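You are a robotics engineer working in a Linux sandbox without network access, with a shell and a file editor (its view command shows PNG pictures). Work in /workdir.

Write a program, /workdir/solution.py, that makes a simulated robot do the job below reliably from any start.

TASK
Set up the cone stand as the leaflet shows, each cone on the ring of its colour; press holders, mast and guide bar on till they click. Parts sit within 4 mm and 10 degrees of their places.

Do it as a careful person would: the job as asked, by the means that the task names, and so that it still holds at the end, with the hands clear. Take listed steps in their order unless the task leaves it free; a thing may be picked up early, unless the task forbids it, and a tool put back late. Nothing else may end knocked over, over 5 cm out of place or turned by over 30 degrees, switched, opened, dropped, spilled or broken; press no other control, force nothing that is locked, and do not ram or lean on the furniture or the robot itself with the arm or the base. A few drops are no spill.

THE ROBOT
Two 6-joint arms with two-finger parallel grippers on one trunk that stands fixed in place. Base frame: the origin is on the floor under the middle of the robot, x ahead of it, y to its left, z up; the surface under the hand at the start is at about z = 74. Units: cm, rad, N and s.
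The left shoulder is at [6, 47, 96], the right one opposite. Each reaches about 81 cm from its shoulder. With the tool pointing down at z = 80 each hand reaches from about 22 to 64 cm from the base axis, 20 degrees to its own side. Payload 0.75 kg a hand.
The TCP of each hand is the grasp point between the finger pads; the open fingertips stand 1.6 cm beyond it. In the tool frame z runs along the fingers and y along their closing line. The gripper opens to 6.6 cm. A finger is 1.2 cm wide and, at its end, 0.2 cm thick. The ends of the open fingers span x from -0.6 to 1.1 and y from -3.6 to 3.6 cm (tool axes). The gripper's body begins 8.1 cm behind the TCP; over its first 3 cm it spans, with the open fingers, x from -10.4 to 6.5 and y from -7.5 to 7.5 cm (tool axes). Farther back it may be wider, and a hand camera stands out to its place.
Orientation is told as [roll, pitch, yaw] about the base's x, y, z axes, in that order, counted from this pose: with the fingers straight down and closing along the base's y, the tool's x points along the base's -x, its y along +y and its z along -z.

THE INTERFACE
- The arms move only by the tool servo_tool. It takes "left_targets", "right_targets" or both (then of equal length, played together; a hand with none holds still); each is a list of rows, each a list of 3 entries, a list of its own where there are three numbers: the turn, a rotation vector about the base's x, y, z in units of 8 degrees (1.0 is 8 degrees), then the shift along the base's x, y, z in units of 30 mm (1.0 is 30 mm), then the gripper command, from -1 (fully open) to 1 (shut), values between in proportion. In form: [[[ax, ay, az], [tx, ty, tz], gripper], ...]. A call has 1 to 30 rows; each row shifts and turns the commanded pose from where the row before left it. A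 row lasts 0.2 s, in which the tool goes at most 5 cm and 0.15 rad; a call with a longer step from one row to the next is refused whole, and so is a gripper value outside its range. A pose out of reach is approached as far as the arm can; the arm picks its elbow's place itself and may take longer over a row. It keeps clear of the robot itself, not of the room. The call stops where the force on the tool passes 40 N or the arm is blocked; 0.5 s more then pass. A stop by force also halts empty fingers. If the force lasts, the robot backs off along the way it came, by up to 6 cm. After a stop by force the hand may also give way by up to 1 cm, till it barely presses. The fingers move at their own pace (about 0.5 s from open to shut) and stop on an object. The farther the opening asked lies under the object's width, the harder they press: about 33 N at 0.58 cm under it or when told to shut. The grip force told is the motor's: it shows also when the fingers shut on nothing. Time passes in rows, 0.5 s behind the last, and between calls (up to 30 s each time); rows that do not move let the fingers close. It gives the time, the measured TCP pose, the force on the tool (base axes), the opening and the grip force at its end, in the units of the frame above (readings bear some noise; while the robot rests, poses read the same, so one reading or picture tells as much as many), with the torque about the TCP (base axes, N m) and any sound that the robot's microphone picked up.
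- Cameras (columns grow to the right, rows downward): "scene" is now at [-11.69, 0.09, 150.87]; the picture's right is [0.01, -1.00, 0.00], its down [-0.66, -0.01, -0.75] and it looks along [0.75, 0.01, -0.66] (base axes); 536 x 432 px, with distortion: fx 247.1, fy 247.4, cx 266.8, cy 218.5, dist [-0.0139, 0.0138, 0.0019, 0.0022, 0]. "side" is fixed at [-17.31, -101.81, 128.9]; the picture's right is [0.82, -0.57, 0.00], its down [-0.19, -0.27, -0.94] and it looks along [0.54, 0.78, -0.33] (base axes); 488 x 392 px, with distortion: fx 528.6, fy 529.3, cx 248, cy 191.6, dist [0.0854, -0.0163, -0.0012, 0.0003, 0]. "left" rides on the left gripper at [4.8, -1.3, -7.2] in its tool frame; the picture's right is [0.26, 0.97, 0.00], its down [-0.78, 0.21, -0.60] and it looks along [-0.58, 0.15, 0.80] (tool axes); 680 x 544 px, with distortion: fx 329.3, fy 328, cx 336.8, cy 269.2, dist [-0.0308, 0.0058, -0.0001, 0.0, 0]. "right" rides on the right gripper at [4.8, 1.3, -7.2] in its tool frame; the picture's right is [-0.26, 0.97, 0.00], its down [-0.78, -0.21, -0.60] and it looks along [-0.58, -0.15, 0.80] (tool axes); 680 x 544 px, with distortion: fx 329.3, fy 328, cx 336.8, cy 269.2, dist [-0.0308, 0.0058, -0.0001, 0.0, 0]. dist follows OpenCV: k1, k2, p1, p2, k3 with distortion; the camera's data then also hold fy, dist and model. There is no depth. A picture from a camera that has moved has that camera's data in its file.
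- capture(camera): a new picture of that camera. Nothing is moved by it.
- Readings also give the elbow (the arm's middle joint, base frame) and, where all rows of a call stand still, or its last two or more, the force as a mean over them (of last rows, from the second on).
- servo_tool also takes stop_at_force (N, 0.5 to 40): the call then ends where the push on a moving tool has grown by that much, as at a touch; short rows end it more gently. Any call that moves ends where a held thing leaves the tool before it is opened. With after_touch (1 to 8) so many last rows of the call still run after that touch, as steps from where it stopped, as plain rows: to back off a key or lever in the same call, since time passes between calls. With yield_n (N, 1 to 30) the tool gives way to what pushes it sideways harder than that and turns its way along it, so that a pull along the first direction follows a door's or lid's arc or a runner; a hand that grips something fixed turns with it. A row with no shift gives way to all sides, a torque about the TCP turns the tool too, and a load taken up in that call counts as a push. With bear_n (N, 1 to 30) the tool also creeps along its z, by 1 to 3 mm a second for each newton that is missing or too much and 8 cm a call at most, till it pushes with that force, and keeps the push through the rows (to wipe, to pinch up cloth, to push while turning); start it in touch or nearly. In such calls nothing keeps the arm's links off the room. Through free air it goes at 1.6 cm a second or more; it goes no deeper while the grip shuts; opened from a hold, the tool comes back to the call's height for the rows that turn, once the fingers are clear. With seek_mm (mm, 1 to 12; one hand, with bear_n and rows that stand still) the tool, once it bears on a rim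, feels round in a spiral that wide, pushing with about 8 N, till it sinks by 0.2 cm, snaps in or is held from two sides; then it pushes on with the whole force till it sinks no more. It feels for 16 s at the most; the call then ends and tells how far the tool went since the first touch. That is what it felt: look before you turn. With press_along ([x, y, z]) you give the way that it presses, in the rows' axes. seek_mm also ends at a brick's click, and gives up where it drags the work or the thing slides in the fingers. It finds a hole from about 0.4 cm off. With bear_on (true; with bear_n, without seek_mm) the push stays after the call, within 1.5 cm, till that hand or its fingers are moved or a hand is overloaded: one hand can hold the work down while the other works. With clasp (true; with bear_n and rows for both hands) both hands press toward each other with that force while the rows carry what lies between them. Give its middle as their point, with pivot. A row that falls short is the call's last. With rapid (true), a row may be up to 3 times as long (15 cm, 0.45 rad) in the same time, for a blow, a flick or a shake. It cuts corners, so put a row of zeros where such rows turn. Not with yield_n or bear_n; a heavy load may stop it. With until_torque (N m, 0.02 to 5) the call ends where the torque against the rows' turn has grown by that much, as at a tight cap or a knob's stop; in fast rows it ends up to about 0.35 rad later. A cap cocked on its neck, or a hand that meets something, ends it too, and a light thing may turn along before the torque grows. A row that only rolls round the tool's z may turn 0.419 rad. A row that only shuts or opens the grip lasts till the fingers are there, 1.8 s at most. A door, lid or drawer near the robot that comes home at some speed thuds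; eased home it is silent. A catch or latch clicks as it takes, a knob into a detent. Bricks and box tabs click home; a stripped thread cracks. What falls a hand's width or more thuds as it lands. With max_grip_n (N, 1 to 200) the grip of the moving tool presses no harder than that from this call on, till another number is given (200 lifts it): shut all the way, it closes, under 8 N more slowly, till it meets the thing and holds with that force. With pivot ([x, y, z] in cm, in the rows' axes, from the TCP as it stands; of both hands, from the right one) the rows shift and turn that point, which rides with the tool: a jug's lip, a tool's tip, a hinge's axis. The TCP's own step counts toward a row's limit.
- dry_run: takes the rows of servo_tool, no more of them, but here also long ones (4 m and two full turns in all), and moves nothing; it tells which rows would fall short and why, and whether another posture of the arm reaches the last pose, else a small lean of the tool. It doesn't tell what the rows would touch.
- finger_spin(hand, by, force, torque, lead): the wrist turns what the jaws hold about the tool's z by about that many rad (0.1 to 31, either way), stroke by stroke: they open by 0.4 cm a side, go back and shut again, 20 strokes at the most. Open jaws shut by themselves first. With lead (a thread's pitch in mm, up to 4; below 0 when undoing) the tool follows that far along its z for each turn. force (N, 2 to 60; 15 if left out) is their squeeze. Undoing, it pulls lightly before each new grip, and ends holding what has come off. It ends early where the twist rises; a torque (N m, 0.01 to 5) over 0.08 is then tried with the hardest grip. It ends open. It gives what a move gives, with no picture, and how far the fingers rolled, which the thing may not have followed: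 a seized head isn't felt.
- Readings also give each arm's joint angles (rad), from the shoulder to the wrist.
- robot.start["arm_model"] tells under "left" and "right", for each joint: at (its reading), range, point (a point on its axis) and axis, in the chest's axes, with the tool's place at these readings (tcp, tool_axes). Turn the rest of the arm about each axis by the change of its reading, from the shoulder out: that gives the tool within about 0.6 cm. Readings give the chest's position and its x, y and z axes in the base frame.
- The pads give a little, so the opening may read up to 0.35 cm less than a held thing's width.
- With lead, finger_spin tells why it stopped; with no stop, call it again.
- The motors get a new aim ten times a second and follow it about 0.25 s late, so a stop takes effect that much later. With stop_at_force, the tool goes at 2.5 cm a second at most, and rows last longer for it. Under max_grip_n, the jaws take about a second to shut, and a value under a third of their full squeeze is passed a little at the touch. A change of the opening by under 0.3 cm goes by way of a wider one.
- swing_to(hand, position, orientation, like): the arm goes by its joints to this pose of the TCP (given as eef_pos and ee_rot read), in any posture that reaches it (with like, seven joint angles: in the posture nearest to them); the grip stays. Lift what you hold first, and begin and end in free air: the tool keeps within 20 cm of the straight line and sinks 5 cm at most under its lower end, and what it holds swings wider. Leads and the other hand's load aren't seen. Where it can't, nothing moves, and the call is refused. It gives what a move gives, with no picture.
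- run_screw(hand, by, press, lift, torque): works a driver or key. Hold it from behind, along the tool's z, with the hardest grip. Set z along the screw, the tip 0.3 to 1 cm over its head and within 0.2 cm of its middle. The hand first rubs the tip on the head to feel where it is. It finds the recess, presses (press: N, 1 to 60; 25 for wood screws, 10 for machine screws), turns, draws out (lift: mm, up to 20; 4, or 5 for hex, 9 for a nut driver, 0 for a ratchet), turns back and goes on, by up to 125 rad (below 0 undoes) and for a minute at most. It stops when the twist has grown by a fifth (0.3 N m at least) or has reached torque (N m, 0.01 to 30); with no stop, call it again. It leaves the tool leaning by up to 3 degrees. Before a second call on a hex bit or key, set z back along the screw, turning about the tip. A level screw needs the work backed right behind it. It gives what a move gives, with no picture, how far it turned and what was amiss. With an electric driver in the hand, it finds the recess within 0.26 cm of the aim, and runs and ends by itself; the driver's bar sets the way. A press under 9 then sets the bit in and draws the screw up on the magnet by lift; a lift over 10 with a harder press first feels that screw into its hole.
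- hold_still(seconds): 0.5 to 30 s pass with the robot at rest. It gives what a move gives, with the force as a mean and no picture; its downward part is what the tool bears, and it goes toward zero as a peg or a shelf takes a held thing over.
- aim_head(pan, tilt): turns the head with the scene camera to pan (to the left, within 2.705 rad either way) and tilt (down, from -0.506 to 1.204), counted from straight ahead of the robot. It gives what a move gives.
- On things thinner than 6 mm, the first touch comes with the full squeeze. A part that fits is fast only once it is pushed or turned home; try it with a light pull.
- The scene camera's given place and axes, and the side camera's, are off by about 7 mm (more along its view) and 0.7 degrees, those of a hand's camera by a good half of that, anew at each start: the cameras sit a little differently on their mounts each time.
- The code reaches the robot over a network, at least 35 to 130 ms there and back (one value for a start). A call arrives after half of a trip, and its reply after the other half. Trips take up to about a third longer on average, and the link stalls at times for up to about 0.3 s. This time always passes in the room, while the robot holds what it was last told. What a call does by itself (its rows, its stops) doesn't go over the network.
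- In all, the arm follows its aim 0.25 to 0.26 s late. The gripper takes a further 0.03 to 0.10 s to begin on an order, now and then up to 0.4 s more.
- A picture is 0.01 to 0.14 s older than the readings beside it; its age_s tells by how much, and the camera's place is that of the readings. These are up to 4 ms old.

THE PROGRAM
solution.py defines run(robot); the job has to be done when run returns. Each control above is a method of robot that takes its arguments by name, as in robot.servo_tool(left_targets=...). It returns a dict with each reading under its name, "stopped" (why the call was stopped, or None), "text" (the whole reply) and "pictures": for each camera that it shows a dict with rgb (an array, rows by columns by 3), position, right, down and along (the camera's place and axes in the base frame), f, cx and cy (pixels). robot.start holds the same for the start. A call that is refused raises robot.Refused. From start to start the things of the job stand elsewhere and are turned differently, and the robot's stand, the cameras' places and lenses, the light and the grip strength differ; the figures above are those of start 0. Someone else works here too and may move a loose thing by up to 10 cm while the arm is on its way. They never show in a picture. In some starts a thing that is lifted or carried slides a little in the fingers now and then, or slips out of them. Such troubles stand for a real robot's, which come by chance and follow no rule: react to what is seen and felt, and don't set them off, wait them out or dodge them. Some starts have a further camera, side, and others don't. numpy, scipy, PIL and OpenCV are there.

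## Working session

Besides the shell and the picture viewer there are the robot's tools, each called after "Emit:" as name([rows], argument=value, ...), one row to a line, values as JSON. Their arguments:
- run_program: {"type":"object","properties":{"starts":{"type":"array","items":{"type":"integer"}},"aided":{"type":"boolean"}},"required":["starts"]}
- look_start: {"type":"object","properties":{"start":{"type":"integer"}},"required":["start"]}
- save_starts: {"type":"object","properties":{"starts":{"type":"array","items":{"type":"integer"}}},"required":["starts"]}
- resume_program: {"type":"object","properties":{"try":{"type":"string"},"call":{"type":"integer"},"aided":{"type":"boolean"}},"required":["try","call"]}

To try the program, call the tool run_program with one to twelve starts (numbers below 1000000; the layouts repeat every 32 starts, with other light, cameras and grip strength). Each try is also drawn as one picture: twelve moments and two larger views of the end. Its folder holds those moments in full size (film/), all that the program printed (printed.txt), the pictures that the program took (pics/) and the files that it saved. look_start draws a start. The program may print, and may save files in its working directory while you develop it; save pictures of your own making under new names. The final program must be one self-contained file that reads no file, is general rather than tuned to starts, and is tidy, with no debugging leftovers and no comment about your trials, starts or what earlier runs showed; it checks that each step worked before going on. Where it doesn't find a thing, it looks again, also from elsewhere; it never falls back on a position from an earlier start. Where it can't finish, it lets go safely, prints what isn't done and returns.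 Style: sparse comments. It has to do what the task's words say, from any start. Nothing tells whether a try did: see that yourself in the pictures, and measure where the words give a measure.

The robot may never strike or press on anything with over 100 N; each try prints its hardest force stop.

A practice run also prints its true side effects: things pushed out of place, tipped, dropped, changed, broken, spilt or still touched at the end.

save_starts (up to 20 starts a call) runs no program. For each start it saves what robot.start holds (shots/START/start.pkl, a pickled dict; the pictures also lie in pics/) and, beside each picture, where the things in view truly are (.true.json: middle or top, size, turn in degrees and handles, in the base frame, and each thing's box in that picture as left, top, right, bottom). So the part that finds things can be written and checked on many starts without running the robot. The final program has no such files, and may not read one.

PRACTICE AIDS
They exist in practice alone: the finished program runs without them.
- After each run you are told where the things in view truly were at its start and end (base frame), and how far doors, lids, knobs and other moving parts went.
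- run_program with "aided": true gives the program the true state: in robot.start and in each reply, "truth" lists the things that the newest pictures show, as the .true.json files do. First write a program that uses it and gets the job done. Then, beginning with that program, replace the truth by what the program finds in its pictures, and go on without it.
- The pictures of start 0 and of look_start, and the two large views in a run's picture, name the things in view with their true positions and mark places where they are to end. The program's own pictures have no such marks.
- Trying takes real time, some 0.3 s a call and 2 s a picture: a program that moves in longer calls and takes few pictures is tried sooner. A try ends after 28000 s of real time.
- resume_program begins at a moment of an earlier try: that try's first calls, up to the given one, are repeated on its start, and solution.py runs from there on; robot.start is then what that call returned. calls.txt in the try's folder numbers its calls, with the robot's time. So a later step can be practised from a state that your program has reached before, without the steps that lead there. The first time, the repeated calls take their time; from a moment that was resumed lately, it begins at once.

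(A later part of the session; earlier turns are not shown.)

```bash
cd /workdir && ls && ls runs && wc -l src/* && cat mk.sh && cat tr.sh
```

```text
a2.py
base0.py
base1.py
col.py
dev.py
e1.py
e10.py
e2.py
e3.py
e4.py
e5.py
e6.py
e7.py
e8.py
e9.py
ed.py
fake.py
fall.sh
fing.pkl
fing.py
kin.py
layouts.pkl
lv.py
mk.sh
mont.py
ov.py
pics
pnp.pkl
rep.py
res.py
ringcal.py
runs
shapefit.py
shots
sim.py
skip.py
solution.py
src
src_old1
src_old2
src_old3
src_old4
start0
t1.py
t10.py
t11.py
t12.py
t13.py
t14.py
t15.py
t16.py
t17.py
t18.py
t19.py
t2.py
t20.py
t21.py
t22.py
t23.py
t24.py
t25.py
t26.py
t27.py
t3.py
t4.py
t5.py
t6.py
t7.py
t8.py
t9.py
tr.sh
v
xlib.py
003_start4
004_start0
005_start25
005_start5
006_start25
007_start0
008_start0
009_start0
009_start25
010_start0
011_start25
012_start25
013_start0
013_start14
013_start29
013_start4
014_start1
014_start11
014_start14
014_start17
014_start20
014_start28
014_start3
014_start5
014_start6
014_start9
015_start0
016_start0
017_start0
018_start0
019_start0
020_start14
021_start0
021_start14
    87 src/a_math.py
   316 src/b_vision.py
   136 src/c_models.py
   125 src/c_parts.py
   267 src/d_arm.py
   118 src/e_space.py
   165 src/f_plan.py
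   168 src/g_find.py
   281 src/h_job.py
   417 src/i_job.py
  2080 total
#!/bin/bash
# mk.sh -> traced build; mk.sh final -> plain build
if [ "$1" = final ]; then cat src/*.py > solution.py; else cat src/*.py xlib.py $1 > solution.py; fi
python3 -c "import ast;ast.parse(open('solution.py').read())"
#!/bin/bash
# tr.sh RUN from-pattern : compact trace
cut -c1-220 runs/$1*/trace.txt | sed 's/ base \[.*//' | awk -v p="$2" 'f||p==""||index($0,p){f=1;print}' 
```

```bash
cd /workdir && cat src/a_math.py src/b_vision.py
```

```text
"""Sets up the overlock cone stand: holders, cones, mast, guide bar. Units: cm, rad, N."""
import copy

import cv2
import numpy as np
from scipy.linalg import block_diag
from scipy.optimize import linear_sum_assignment
from scipy.sparse.csgraph import dijkstra
from scipy.spatial import ConvexHull
from scipy.spatial.transform import Rotation

EX, EY, EZ = np.eye(3)
DEG = np.pi / 180


# ---------------------------------------------------------------- poses

def unit(v):
    return v / np.maximum(np.linalg.norm(v, axis=-1, keepdims=True), 1e-9)


def turn(v):
    return cv2.Rodrigues(np.asarray(v, float))[0]


def turn_of(R):
    return Rotation.from_matrix(R).as_rotvec()


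def about(axis, a):
    i, j = (axis + 1) % 3, (axis + 2) % 3
    R = np.zeros(np.shape(a) + (3, 3))
    R[..., axis, axis] = 1
    R[..., i, i] = R[..., j, j] = np.cos(a)
    R[..., j, i], R[..., i, j] = np.sin(a), -np.sin(a)
    return R


def turn_onto(a, b):
    axis = np.cross(a, b)
    if np.linalg.norm(axis) < 1e-9:
        axis = np.cross(a, EX if abs(a[0]) < 0.9 else EY) * 1e-6
    return turn(unit(axis * 1e6) * angle(a, b))


def angle(a, b):
    return np.arccos(np.clip(unit(a) @ unit(b), -1, 1))


def pose(p=(0, 0, 0), R=np.eye(3)):
    T = np.zeros(np.broadcast_shapes(np.shape(p)[:-1], np.shape(R)[:-2]) + (4, 4))
    T[..., :3, :3], T[..., :3, 3], T[..., 3, 3] = R, p, 1
    return T


def inv(T):
    R = np.swapaxes(T[..., :3, :3], -1, -2)
    return pose(-(R @ T[..., :3, 3:])[..., 0], R)


def apply(T, X):
    if T.ndim > 2:
        return np.asarray(X) @ np.swapaxes(T[..., :3, :3], -1, -2) + T[..., None, :3, 3]
    return np.asarray(X) @ T[:3, :3].T + T[:3, 3]


def nudge(T, x):
    """T shifted by x[:3] and turned about its origin by x[3:], both in the outer axes."""
    return pose(T[:3, 3] + x[:3], turn(x[3:]) @ T[:3, :3])


def shifted(T, d):
    return pose(T[..., :3, 3] + d, T[..., :3, :3])


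def between(A, B):
    return np.r_[B[:3, 3] - A[:3, 3], turn_of(B[:3, :3] @ A[:3, :3].T)]


def moved_cov(cov, lever):
    G = np.eye(6)
    G[:3, 3:] = np.cross(np.eye(3), lever).T
    return G @ cov @ G.T


def soft(x, zero, one):
    return np.clip((x - zero) / (one - zero), 0, 1)


# ---------------------------------------------------------------- pictures and edge fitting

COLOURS = ("yellow", "green", "red", "blue")
EDGE_BIAS = 0.35


class Piece:
    """A convex part of a model. A flat one (with a facing) is seen from that side only."""

    def __init__(self, points, look, around=None, facing=None, weight=1.0, edges=True):
        self.points = np.asarray(points, float)
        self.look, self.around, self.facing = look, around, facing
        self.weight, self.edges = weight, edges
        self.planes = None
        if facing is None:
            self.planes = np.unique(ConvexHull(self.points).equations.round(5), axis=0)

    def moved(self, T, trust):
        other = copy.copy(self)
        other.points, other.weight = apply(T, self.points), trust * self.weight
        if self.facing is None:
            other.planes = self.planes @ inv(T)
        else:
            other.facing = T[:3, :3] @ self.facing
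        return other

    def hides(self, eye, X, margin=0.0, beyond=-0.12):
        """Whether the sight lines from eye to X (and so much farther) pass through the piece."""
        d = X - eye
        length = np.linalg.norm(d, axis=1)
        start = self.planes[:, :3] @ eye + self.planes[:, 3] - margin
        rate = (d / length[:, None]) @ self.planes[:, :3].T
        t = -start / np.where(np.abs(rate) < 1e-9, 1e-9, rate)
        enter = np.where(rate < 0, t, -np.inf).max(1)
        leave = np.where(rate >= 0, t, np.inf).min(1)
        return (enter < leave) & (enter < length + beyond) & (leave > 0)


class View:
    """A picture with its camera; T (columns: right, down, along) is the camera's pose."""

    def __init__(self, pic, gain=1.0):
        u, _, v = np.linalg.svd(np.array([pic["right"], pic["down"], pic["along"]], float).T)
        self.read = pose(pic["position"], u @ v)
        self.T = self.read
        self.K = np.array([[pic["f"], 0, pic["cx"]], [0, pic.get("fy", pic["f"]), pic["cy"]], [0, 0, 1.0]])
        self.dist = np.array(pic.get("dist", [0] * 5), float)
        self.gain = gain
        self.rgb = cv2.GaussianBlur((np.asarray(pic["rgb"]) * gain).astype(np.float32), (0, 0), 0.6)
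        self.height, self.width = self.rgb.shape[:2]
        self.blocked = self.blank()
        self.maps = {}

    @property
    def eye(self):
        return self.T[:3, 3]

    def regained(self, gain):
        other = copy.copy(self)
        other.rgb, other.gain, other.maps = (self.rgb * gain / self.gain).astype(np.float32), gain, {}
        return other

    def likeness(self, look):
        if not self.maps:
            log = np.log(self.rgb + 6)
            u, v = log[..., 0] - log[..., 1], log[..., 2] - log[..., 1]
            value = self.rgb.max(2)
            level, tint = np.log(value + 8), np.maximum(np.abs(u), np.abs(v))
            neutral = soft(u - v, 0.44, 0.26) * soft(tint, 0.34, 0.22)
            dull = soft(0.48 - (u - v) + 0.55 * (5.2 - level), 0.2, 0.45)
            self.maps = {
                "yellow": soft(-v, 0.55, 0.74) * soft(u, 0.5, 0.38) * soft(u, -0.15, -0.05) * soft(-v - u, 0.3, 0.45),
                "green": soft(np.minimum(-u, -v), 0.04, 0.18),
                "red": soft(u, 0.42, 0.65) * soft(u + v, 0.05, 0.3),
                "blue": soft(np.minimum(v, v - u - 0.15), 0.08, 0.22),
                "level": level,
                "grey": neutral,
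                "dark": np.maximum(dull * soft(tint, 0.4, 0.28) * soft(value, 175, 135), soft(value, 50, 30)),
                "steel": np.maximum(soft(u - v, 0.42, 0.28), soft(value, 135, 100)) * soft(tint, 0.45, 0.33),
                "black": soft(value, 95, 55),
                "white": neutral * soft(value, 90, 150),
                "odd": np.maximum(np.maximum(dull, soft(u - v, 0.34, 0.2)), soft(u - v, 0.8, 1) * soft(value, 70, 100)),
            }
        return self.maps[look]

    def project(self, X):
        C = (np.asarray(X) - self.eye) @ self.T[:3, :3]
        z = np.maximum(C[..., 2], 0.05)
        x, y = C[..., 0] / z, C[..., 1] / z
        r = np.minimum(x * x + y * y, 2.5)
        k1, k2, p1, p2, k3 = self.dist
        g = 1 + r * (k1 + r * (k2 + r * k3))
        cx, cy = np.clip(x, -1.6, 1.6), np.clip(y, -1.6, 1.6)
        x, y = x * g + 2 * p1 * cx * cy + p2 * (r + 2 * cx * cx), y * g + p1 * (r + 2 * cy * cy) + 2 * p2 * cx * cy
        return np.stack([self.K[0, 0] * x + self.K[0, 2], self.K[1, 1] * y + self.K[1, 2]], -1)

    def depth(self, X):
        return (np.asarray(X) - self.eye) @ self.T[:3, 2]

    def rays(self, uv):
        n = cv2.undistortPoints(np.asarray(uv, float).reshape(-1, 1, 2), self.K, self.dist).reshape(-1, 2)
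        return np.c_[n, np.ones(len(n))] @ self.T[:3, :3].T

    def at_height(self, uv, z):
        r = self.rays(uv)
        return self.eye + r * ((z - self.eye[2]) / np.minimum(r[:, 2], -1e-3))[:, None]

    def open_at(self, uv, border=3):
        u, v = np.round(uv[..., 0]).astype(int), np.round(uv[..., 1]).astype(int)
        inside = (u >= border) & (u < self.width - border) & (v >= border) & (v < self.height - border)
        return inside & (self.blocked[v.clip(0, self.height - 1), u.clip(0, self.width - 1)] == 0)

    def patch(self, point, half, scale):
        """A view of what lies within half (cm) round a point, at scale pixels a cm, and a way to cut maps to it."""
        zoom, size = scale * self.depth(point) / self.K[0, 0], int(2 * half * scale)
        A = np.r_[np.c_[zoom * np.eye(2), size / 2 - zoom * self.project(point)], [[0, 0, 1]]]
        small = copy.copy(self)
        small.K, small.width, small.height = A @ self.K, size, size
        return small, lambda image: cv2.warpAffine(cv2.GaussianBlur(image, (0, 0), 0.35 / zoom), A[:2], (size, size))

    def blank(self):
        return np.zeros((self.height, self.width), np.uint8)

    def paint(self, image, pieces, T, value=1):
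        for piece in pieces:
            X = apply(T, piece.points)
            X = X[self.depth(X) > 0.4]
            if len(X) > 2:
                hull = cv2.convexHull(self.project(X).clip(-2e4, 2e4).astype(np.float32))
                cv2.fillConvexPoly(image, np.round(hull * 16).astype(np.int32), value, cv2.LINE_8, 4)
        return image


def sample(image, uv):
    uv = uv.astype(np.float32)
    return cv2.remap(image, uv[..., 0], uv[..., 1], cv2.INTER_LINEAR, borderMode=cv2.BORDER_REPLICATE)


def in_sight(view, X, others):
    """Which points show in the picture, past the other models (pieces, pose)."""
    keep = view.open_at(view.project(X))
    for pieces, T in others:
        eye, local = apply(inv(T), view.eye), apply(inv(T), X)
        for piece in pieces:
            if piece.planes is not None and keep.any():
                keep[keep] = ~piece.hides(eye, local[keep], 0.15, 0.0)
    return keep


def outline(view, pieces, T, others=(), spacing=4.0):
    """Visible outline points of a model: (points in its frame, outward picture normals, piece numbers)."""
    eye = apply(inv(T), view.eye)
    points, normals, owners = [], [], []
    for k, piece in enumerate(pieces):
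        P = piece.points
        if not piece.edges or (piece.facing is not None and unit(eye - P.mean(0)) @ piece.facing < 0.12):
            continue
        C = apply(inv(view.T) @ T, P)
        if C[:, 2].min() < 0.5:
            continue
        order = cv2.convexHull((C[:, :2] / C[:, 2:] * 300).astype(np.float32), returnPoints=False)[:, 0]
        A, B = P[order], P[np.roll(order, -1)]
        step = view.project(apply(T, B)) - view.project(apply(T, A))
        ends = np.r_[0, np.cumsum(np.linalg.norm(step, axis=1) + 1e-6)]
        count = int(np.clip(ends[-1] / spacing, 8, 160))
        at = (np.arange(count) + 0.5) * ends[-1] / count
        i = np.searchsorted(ends, at) - 1
        points.append(A[i] + (B[i] - A[i]) * ((at - ends[i]) / (ends[i + 1] - ends[i]))[:, None])
        normals.append(unit(np.c_[step[i, 1], -step[i, 0]]))
        owners.append(np.full(count, k))
    if not points:
        return np.zeros((0, 3)), np.zeros((0, 2)), np.zeros(0, int)
    X, N, K = np.concatenate(points), np.concatenate(normals), np.concatenate(owners)
    keep = view.open_at(view.project(apply(T, X)))
    X, N, K = X[keep], N[keep], K[keep]
    for k, piece in enumerate(pieces):
        if piece.planes is not None and len(X):
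            same = np.array([p.look == piece.look and p.facing is None for p in pieces])[K]
            keep = (K == k) | ~piece.hides(eye, X, 0.02, np.where(same, 99.0, -0.25))
            X, N, K = X[keep], N[keep], K[keep]
    keep = in_sight(view, apply(T, X), others)
    return X[keep], N[keep], K[keep]


def edge_gate(view, pieces, K, inner, outer):
    """How well the picture inside and outside an edge has the looks that the pieces ask for."""
    gate = np.ones(inner.shape[:-1], np.float32)
    for look, around in {(pieces[k].look, pieces[k].around) for k in np.unique(K)}:
        rows = np.array([(p.look, p.around) == (look, around) for p in pieces])[K]
        inside = lambda name: sample(view.likeness(name), inner[rows])
        outside = lambda name: sample(view.likeness(name), outer[rows])
        if look in ("darker", "lighter"):
            g = soft((outside("level") - inside("level")) * (1 if look == "darker" else -1), 0.05, 0.35)
        elif look == "dark":
            g = soft(outside("level") - inside("level"), -0.15, 0.25) * (0.65 + 0.35 * inside("dark")) \
                * (1 - 0.6 * outside("dark"))
        elif look == "mirror":
            g = 0.25 + 0.75 * soft(outside("level") - inside("level"), 0.02, 0.2)
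        elif look == "steel":
            g = 0.5 + 0.5 * (inside("grey") - outside("grey"))
        else:
            g = inside(look) * (1 if around else 1 - 0.85 * outside(look))
        gate[rows] = g * outside(around) if around else g
    return gate


def find_edges(view, pieces, K, uv, N, reach):
    """Offsets (px) along the normals to the best edges, and how good these are."""
    s = np.arange(-reach - 1.5, reach + 1.6, 0.5)
    line = uv[:, None] + N[:, None] * s[None, :, None]
    colour = sample(view.rgb, line)
    slope = np.linalg.norm(colour[:, 4:] - colour[:, :-4], axis=2)
    left, mid, right = slope[:, :-2], slope[:, 1:-1], slope[:, 2:]
    line, s = line[:, 3:-3], s[3:-3]
    gate = edge_gate(view, pieces, K, line - 2.2 * N[:, None], line + 2.2 * N[:, None])
    quality = gate * mid / (mid + 14) * ((mid >= left) & (mid > right)) * view.open_at(line)
    best = (quality * (1 - 0.45 * (s / (reach + 0.5)) ** 2)).argmax(1)
    rows = np.arange(len(uv))
    a, b, c = left[rows, best], mid[rows, best], right[rows, best]
    return s[best] + 0.25 * np.clip((a - c) / np.minimum(a - 2 * b + c, -1e-6), -1, 1), quality[rows, best]


def best_shift(view, pieces, T, others, reach):
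    """Searches the picture round the expected outline; gives T moved across the line of sight."""
    X, N, K = outline(view, pieces, T, others, 6.0)
    if len(X) < 8:
        return T
    X, N, K = (a[::1 + len(K) // 160] for a in (X, N, K))
    uv = view.project(apply(T, X))
    stride = 2.0 if reach < 26 else 3.0
    s = np.arange(-reach, reach + 0.1, stride)
    shifts = np.stack(np.meshgrid(s, s), -1).reshape(-1, 2)
    at = uv[:, None] + shifts[None]
    gate = edge_gate(view, pieces, K, at - 3 * N[:, None], at + 3 * N[:, None]) * view.open_at(at)
    shift = shifts[(gate.mean(0) * (1 - 0.2 * (shifts ** 2).sum(1) / reach ** 2)).argmax()]
    middle = apply(T, X.mean(0))
    centre = view.project(middle)
    a, b = view.rays([centre, centre + shift])
    return shifted(T, (unit(b) - unit(a)) * np.linalg.norm(middle - view.eye))


def spread(shift, twist, axes=None):
    """Information matrix of a pose known to so many cm and degrees along the given axes."""
    A = np.kron(np.eye(2), np.eye(3) if axes is None else axes)
    sigma = np.r_[np.broadcast_to(shift, 3), np.broadcast_to(twist, 3) * DEG]
    return A @ np.diag(sigma ** -2.0) @ A.T


class Fit:
    """Pose T of a model, with the share (support) and number (count) of outline points that met an edge."""

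    def __init__(self, T, info, support=0.0, count=0, expected=0):
        self.T, self.info, self.support, self.count, self.expected = T, info, support, count, expected

    def doubt(self, point):
        """Standard deviation (cm) of a point of the model."""
        J = np.c_[np.eye(3), np.cross(np.eye(3), self.T[:3, :3] @ point).T]
        return np.sqrt(np.linalg.eigvalsh(J @ np.linalg.inv(self.info) @ J.T)[-1])


def fit_model(views, pieces, T, prior, others=(), reaches=(8, 5, 3, 2), centre=None):
    """Moves a model till its outline lies on the edges in the views; prior holds it near centre."""
    centre = T if centre is None else centre
    weights = np.array([p.weight for p in pieces])
    fit = Fit(T, prior)
    for reach in reaches:
        found, expected = [], 0
        for view in views:
            X, N, K = outline(view, pieces, T, others)
            expected += len(X)
            if len(X):
                uv = view.project(apply(T, X))
                offset, quality = find_edges(view, pieces, K, uv, N, reach)
                ok = quality > 0.15
                found.append((view, X[ok], N[ok], (uv + N * offset[:, None])[ok], (quality * weights[K])[ok]))
        if sum(len(f[1]) for f in found) < 6:
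            return Fit(T, prior, expected=expected)
        for scale in (0.6 * reach, 0.35 * reach, 0.25 * reach, 0.25 * reach):
            info, pull, count = prior.copy(), -prior @ between(centre, T), 0
            for view, X, N, goal, weight in found:
                W = apply(T, X)
                uv = view.project(W)
                miss = ((goal - uv) * N).sum(1)
                G = np.stack([((view.project(W + 0.01 * e) - uv) * N).sum(1) * 100 for e in np.eye(3)], 1)
                J = np.c_[G, np.cross(W - T[:3, 3], G)]
                w = weight / (1 + (miss / scale) ** 2) ** 2 / max(scale, 0.7) ** 2
                # All outlines of a picture may show a little too wide or too narrow.
                lean, total = J.T @ w, w.sum() + EDGE_BIAS ** -2
                info += J.T @ (J * w[:, None]) - np.outer(lean, lean) / total
                pull += J.T @ (w * miss) - lean * (w @ miss) / total
                count += int((np.abs(miss) < 1.2).sum())
            T = nudge(T, np.linalg.solve(info, pull))
        fit = Fit(T, info, count / max(expected, 1), count, expected)
    return fit


def search_model(view, pieces, T, prior, others, reach):
    """Like fit_model for a pose that may be off by reach pixels, and nearer or farther than thought."""
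    if reach <= 9:
        best = fit_model([view], pieces, T, prior, others, (7, 4, 2, 2))
        if best.support > 0.75:
            return best
    else:
        best = Fit(T, prior)
    X = outline(view, pieces, T, others)[0]
    sight = apply(T, X.mean(0)) - view.eye if len(X) else np.zeros(3)
    for scale in (0, -1, 1):
        start = shifted(T, sight * scale * np.clip(reach / 330, 0.03, 0.07))
        start = best_shift(view, pieces, start, others, max(reach, 10))
        fit = fit_model([view], pieces, start, prior, others, (14, 9, 6, 4, 2, 2), T)
        best = max(best, fit, key=lambda f: f.support)
        if best.support > 0.8:
            break
    return best
```

```bash
cd /workdir && cat src/c_models.py src/c_parts.py
```

```text
# ---------------------------------------------------------------- shapes

def ring(radius, z=0.0, y=0.0, n=36):
    a = np.arange(n) * 2 * np.pi / n
    return np.c_[radius * np.cos(a), y + radius * np.sin(a), np.full(n, z)]


def lathe(*profile, y=0.0, n=36):
    return np.concatenate([ring(r, z, y, n) for r, z in profile])


def block(xs, ys, zs):
    return np.array([[x, y, z] for x in xs for y in ys for z in zs], float)


def both(a):
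    return -a, a


class Solid:
    """A box, or with a taper a frustum round z, that the arms keep clear of."""

    def __init__(self, xs, ys, zs, taper=None):
        low, high = np.array([xs, ys, zs], float).T
        self.middle, self.half, self.taper = (low + high) / 2, np.abs(high - low) / 2, taper

    def distance(self, P):
        P = P - self.middle
        d = np.abs(P) - self.half
        if self.taper is not None:
            d = np.stack([np.hypot(P[..., 0], P[..., 1]) - self.half[0] - self.taper * P[..., 2], d[..., 2]], -1)
        return np.sqrt((np.maximum(d, 0) ** 2).sum(-1)) + np.minimum(d.max(-1), 0)


def frustum(r0, r1, z0, z1, y=0.0, x=0.0):
    r = (r0 + r1) / 2
    return Solid((x - r, x + r), (y - r, y + r), (z0, z1), (r1 - r0) / (z1 - z0))


def balls(points, radius):
    return np.c_[points, np.full(len(points), radius)]


def rounded(x, y, r, zs):
    corners = block(both(x - r), both(y - r), zs)
    return (corners[:, None] + ring(r, n=12)).reshape(-1, 3)


PIN_Y = dict(zip(COLOURS, (12.0, 4.8, -4.8, -12.0)))
TABLE_Z, BOARD_Z, BASE_Z = 74.0, 75.3, 77.5
PIN_HEIGHT, SOCKET_HEIGHT = 3.8, 2.3
MAST_LENGTH, FOOT_LENGTH, TIP_LENGTH = 25.2, 2.2, 1.0

# The base's frame lies on its top face, with y along the row and the colour tabs toward -x.
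BASE = [Piece(block(both(1.0), both(1.2), (0, SOCKET_HEIGHT)), "any", edges=False),
        Piece(block(both(0.425), both(0.625), [SOCKET_HEIGHT]), "darker", facing=EZ)]
BASE_BODY = [Piece(block(both(4.5), both(15.3), (BOARD_Z - BASE_Z, -0.3)), "any")]
BASE_SOLIDS = [Solid(both(4.6), both(15.5), (BOARD_Z - BASE_Z, 0)), Solid(both(1.0), both(1.2), (0, SOCKET_HEIGHT))]
for colour, y in PIN_Y.items():
    BASE += [Piece(ring(3.386, 0, y, 64), colour, "white", EZ),
             Piece(ring(2.092, 0, y, 48), "white", colour, EZ),
             Piece(block([-4.6], (y - 1.6, y + 1.6), (-0.63, -1.42)), "darker", facing=-EX, weight=0.5),
             Piece(lathe((0.3, 0), (0.3, PIN_HEIGHT), y=y, n=8), "any", edges=False)]
    BASE_SOLIDS.append(frustum(0.3, 0.3, 0, PIN_HEIGHT, y))

# The board with the rests of the mast and the bar; its frame lies in the middle of its top face.
BOARD = [Piece(block(both(15), both(31), (TABLE_Z - BOARD_Z, 0)), "darker")]
BOARD_SOLID = Solid(both(15), both(31), (TABLE_Z - BOARD_Z, 0))
RESTS = [Solid((x - 1.15, x + 1.15), (y - 0.5, y + 0.5), (0, 1.4)) for x, y in ((-5, 6.3), (-5, -8), (-10.8, 8.6), (-10.8, -8.6))]

PLATFORM = [Piece(block((8, 19.5), (y - 8, y + 8), (80, 83.5)), "any") for y in range(-64, 65, 16)]

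# The leaflet's frame lies in the middle of its lower edge, with z up its face.
LEAFLET = [Piece(block([0], both(21), (0, 29.7)), "white", facing=-EX)]
LEAFLET_SOLIDS = [Solid((-1, 1.5), both(21.7), (-0.5, 30.2)), Solid((0, 17), both(21.7), (0, 10)), Solid((0, 10), both(21.7), (0, 20))]
LEAFLET_LEAN = 0.48

HOLDER = [Piece(lathe((2.4, 0), (2.4, 0.28), n=48), "dark"),
          Piece(lathe((1.925, 0.28), (1.465, 4.05), (0.7, 4.2)), "dark", weight=0.4),
          Piece(ring(0.316, 4.2), "darker", facing=EZ)]

# Long parts come in lengths, so that those before the camera count while the rest lies behind it.
# The steel mast looks grey where it lies; upright, it mirrors the table.
MAST, UPRIGHT_MAST = (
    [Piece(block(both(0.4), both(0.6), (0, FOOT_LENGTH)), "dark"),
     Piece(lathe((0.8, FOOT_LENGTH), (0.8, 3.45), (0.6, 3.7)), "dark"),
     Piece(block(both(0.25), both(0.375), (MAST_LENGTH - TIP_LENGTH, MAST_LENGTH)), look, weight=0.5)]
    + [Piece(lathe((0.5, z), (0.5, z + 4.1), n=24), look, weight=0.5) for z in 3.7 + 4.1 * np.arange(5)]
    for look in ("steel", "mirror"))

# The bar's frame lies at the mouth of its socket, with y along it.
BAR = [Piece(rounded(0.79, 1.5, 0.3, (0, 1.65)), "dark"),
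       Piece(block(both(0.3), both(0.42), [0]), "darker", facing=-EZ, weight=0.3)]
BAR += [Piece(rounded(0.65, 3.3, 0.4, (0.885, 1.55)) + y * EY, "dark") for y in (-9.7, -3.9, 3.9, 9.7)]
BAR += [Piece(ring(0.48, z, y, 24), "lighter", "dark", facing)
        for y in PIN_Y.values() for z, facing in ((1.62, EZ), (0.85, -EZ))]


def cone_model(colour):
    return [Piece(lathe((2.63, 0.81), (2.79, 1.1), (1.94, 9.6), (1.68, 9.9), n=48), colour),
            Piece(lathe((2.345, 0), (2.255, 0.81)), "grey", weight=0.7),
            Piece(lathe((1.14, 9.9), (1.05, 10.6)), "grey", weight=0.7),
            Piece(ring(0.83, 10.6), "darker", facing=EZ),
            Piece(ring(2.045), "darker", facing=-EZ, weight=0.5)]


def finger_model(gap):
    """The pieces that the hand camera is aligned by, and those that hide things from it."""
    tip = block((-0.198, 0.782), (0, 0.204), [1.59])
    root = np.array([[-2.58, 0.653, -5], [1.606, 1.972, -2.5], [1.606, 0.41, -2.5]])
    seam = (0.96 * root + 0.04 * root.mean(0))[:, None] + 0.1 * np.r_[np.eye(3), -np.eye(3)]
    whole = np.r_[tip, block((-3.0, 2.3), (0.75, 3.0), [-6]), block((-1.7, 1.606), [1.972], [-2.5])]
    heel = np.r_[block((-3.0, 3.1), (0.65, 2.8), (-5.1, -7.5)), block([2.0], (0.5, 2.65), [-3.9])]
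    edges, cover = [], []
    for side in (1, -1):
        place = lambda X: (X.reshape(-1, 3) + [0, gap / 2, 0]) * [1, side, 1]
        edges += [Piece(place(np.r_[tip, root]), "black"), Piece(place(seam), "black", edges=False)]
        cover += [Piece(place(whole), "any"), Piece(place(heel), "any")]
    return edges, cover


def find_mount(view, tool, gap):
    """The hand camera's true pose in the tool frame, from the outline of the fingers."""
    view.T = inv(tool) @ view.read
    edges, _ = finger_model(gap)
    prior = spread((0.25, 0.25, 0.6), 0.3, view.T[:3, :3])
    best = Fit(np.eye(4), prior)
    for along in (0, -0.6, 0.6, -1.2, 1.2, -1.8, 1.8):
        T = best_shift(view, edges, pose(along * view.T[:3, 2]), (), 36)
        fit = fit_model([view], edges, T, prior, reaches=(16, 10, 6, 3, 2, 2), centre=np.eye(4))
        best = max(best, fit, key=lambda f: f.support)
        if best.support > 0.9:
            break
    return inv(best.T) @ view.T, best.support


# ---------------------------------------------------------------- parts and the ways to grip them

PINCH = np.array([0.29, 0, 0.7])


class Kind:
    """A kind of part. Grips are tool poses in the part's frame, turns its symmetries, rests the ways it may lie."""

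    def __init__(self, solids, shell, middle, width, length, turns, entry, openings, rests, pinches, clicks=True):
        self.solids, self.shell, self.middle = solids, shell, np.array(middle, float)
        self.width, self.length, self.entry, self.clicks = width, length, entry, clicks
        self.turns, self.round = pose(R=about(2, np.arange(turns) * 2 * np.pi / turns)), turns > 2
        self.wide, self.narrow = openings
        self.rests = [(about(2, heading * DEG) @ about(1, tilt * DEG) @ about(2, roll * DEG), liking)
                      for headings, tilt, roll, liking in rests for heading in headings]
        points, ways, closings, likings = (np.array(a * 2, float) for a in map(list, zip(*pinches)))
        closings[len(pinches):] *= -1
        likings[len(pinches):] -= 0.5 * self.round
        R = np.stack([np.cross(closings, ways), closings, ways], -1)
        self.grips, self.likings = pose(points - R @ PINCH, R), likings
        self.firm = self.is_firm(self.grips)

    def is_firm(self, grip):
        """Whether the pads, and not just the tips, are on the part."""
        return np.min([s.distance(grip[..., :3, 3] + grip[..., :3, :3] @ PINCH) for s in self.solids], 0) < 0.25

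    def differ(self, A, B):
        """The angle between two turns of the part, its symmetries aside."""
        if self.round:
            return angle(A[:, 2], B[:, 2])
        return min(np.linalg.norm(turn_of(A @ T[:3, :3] @ B.T)) for T in self.turns)


def round_pinch(height, slant, liking, heading=0, short=0.0):
    """A pinch on the axis, or so far short of it; slant (degrees) is the fingers' angle from straight down it."""
    R = about(2, heading * DEG)
    return height * EZ - short * R @ EX, R @ about(1, -slant * DEG) @ -EZ, R @ EY, liking


def mast_pinches():
    return [round_pinch(z, slant, -((z - 11) / 8) ** 2 - ((slant - 65) / 60) ** 2 - 3 * short, heading, short)
            for z in (9, 11.5, 14, 16.5, 19) for heading in range(0, 180, 15)
            for slants, short in (((35, 45, 55, 65, 75, 90, 110), 0), ((55, 70, 90), 0.5)) for slant in slants]


def bar_pinches():
    pinches = [([0, 0, 2.1], -EZ, EX, -3)]
    for y in (0, 2.6, -2.6, 3.4, -3.4, 6.4, -6.4, 10.2, -10.2):
        for slant in range(-70, 71, 10):
            way, liking = about(0, slant * DEG) @ -EZ, -0.3 * abs(y) - abs(slant) / 200
            pinches += [([0, y, 1.25 if y else 1.1], way, EX, liking), ([0, y, 1.25 if y else 0.45], -way, EX, liking - 1)]
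            if slant % 20 == 0:
                across = about(2, slant * DEG) @ EX
                pinches.append(([0, y, 1.25], across, EZ, liking - 2) if y else ([-0.3, 0, 0.85], across, EZ, liking - 1.5))
    return pinches


HOLDER_KIND = Kind(
    solids=[frustum(2.4, 2.4, 0, 0.28), frustum(1.93, 1.45, 0.28, 4.2)],
    shell=balls(np.r_[ring(2, 0.3, n=10), ring(1.3, 2.2, n=6), ring(1.1, 3.8, n=6)], 0.45),
    middle=[0, 0, 1.9], width=3.6, length=5.5, turns=24, entry=PIN_HEIGHT, openings=(5.8, 5.0),
    rests=[([0], 0, 0, 1), (range(0, 360, 45), 15, 0, 0.96), (range(0, 360, 30), 29, 0, 0.96),
           (range(0, 360, 20), 103.5, 0, 0.88), ([0], 180, 0, 0.85)],
    pinches=[round_pinch(2.2, slant, -((slant - 33) / 35) ** 2)
             for slant in (0, 15, 25, 35, 42, 49, 56, 65, 90, 115, 140, 170)])

CONE_KIND = Kind(
    solids=[frustum(2.35, 2.35, 0, 0.8), frustum(2.82, 1.92, 0.8, 9.9), frustum(1.15, 1.05, 9.9, 10.6)],
    shell=balls(np.concatenate([ring(2.2 - 0.1 * z, z, n=9) for z in (0.6, 3, 5.5, 8, 10)]), 0.65),
    middle=[0, 0, 4.9], width=4.8, length=11, turns=24, entry=3.9, openings=(6.6, 6.2), clicks=False,
    rests=[([0], 0, 0, 1), (range(0, 360, 45), 16, 0, 0.92), (range(0, 360, 10), 95.7, 0, 0.98)],
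    pinches=[round_pinch(z, slant, -((z - 6.3) / 3.5) ** 2 - ((slant - 50) / 70) ** 2)
             for z in (3.5, 5, 6.5, 8.3) for slant in (0, 20, 35, 45, 55, 65, 75, 85, 100, 112, 122, 131, 140)])

MAST_KIND = Kind(
    solids=[frustum(0.8, 0.8, 0, 3.7), frustum(0.5, 0.5, 3.7, MAST_LENGTH)],
    shell=balls(np.linspace(0.5, MAST_LENGTH - 0.5, 20)[:, None] * EZ, 0.7),
    middle=[0, 0, MAST_LENGTH / 2], width=1.2, length=MAST_LENGTH, turns=2, entry=FOOT_LENGTH, openings=(3.4, 3.0),
    rests=[(range(0, 360, 4), 90, 90, 1)], pinches=mast_pinches())

BAR_KIND = Kind(
    solids=[Solid(both(0.8), both(1.5), (0, 1.65)), Solid(both(0.65), both(13), (0.85, 1.65))],
    shell=np.r_[balls(np.linspace(-12.5, 12.5, 20)[:, None] * EY + 1.2 * EZ, 0.6), balls(block([0], both(0.8), [0.6]), 0.8)],
    middle=[0, 0, 1.2], width=1.4, length=26, turns=2, entry=TIP_LENGTH, openings=(3.6, 3.4),
    rests=[(range(0, 180, 5), 0, 0, 1), (range(0, 180, 5), 180, 0, 0.97), (range(0, 360, 5), 90, 0, 0.9)],
    pinches=bar_pinches())


class Part:
    """A thing to be fitted. Its pose is kept in the frame of what bears it: a hand, the base or the room."""

    def __init__(self, name, kind, pieces, look):
        self.name, self.kind, self.pieces, self.look = name, kind, pieces, look
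        self.bearer = self.local = self.cov = self.seat = None
        self.fitted, self.mishaps = False, 0

    @property
    def known(self):
        return self.local is not None

    @property
    def T(self):
        return self.local if self.bearer is None else self.bearer.frame() @ self.local

    @property
    def middle(self):
        return apply(self.T, self.kind.middle)

    @property
    def loose(self):
        return self.known and self.bearer is None

    def put(self, T, bearer=None):
        self.bearer, self.local = bearer, T if bearer is None else inv(bearer.frame()) @ T

    def blur(self, shift, twist):
        """Adds doubt (cm, degrees) about the middle; cov is that of the origin, in the part's own axes."""
        more = moved_cov(np.linalg.inv(spread(shift, twist)), -self.kind.middle)
        self.cov = more if self.cov is None else self.cov + more

    def forget(self):
        self.bearer = self.local = self.cov = None
        self.fitted = False
```

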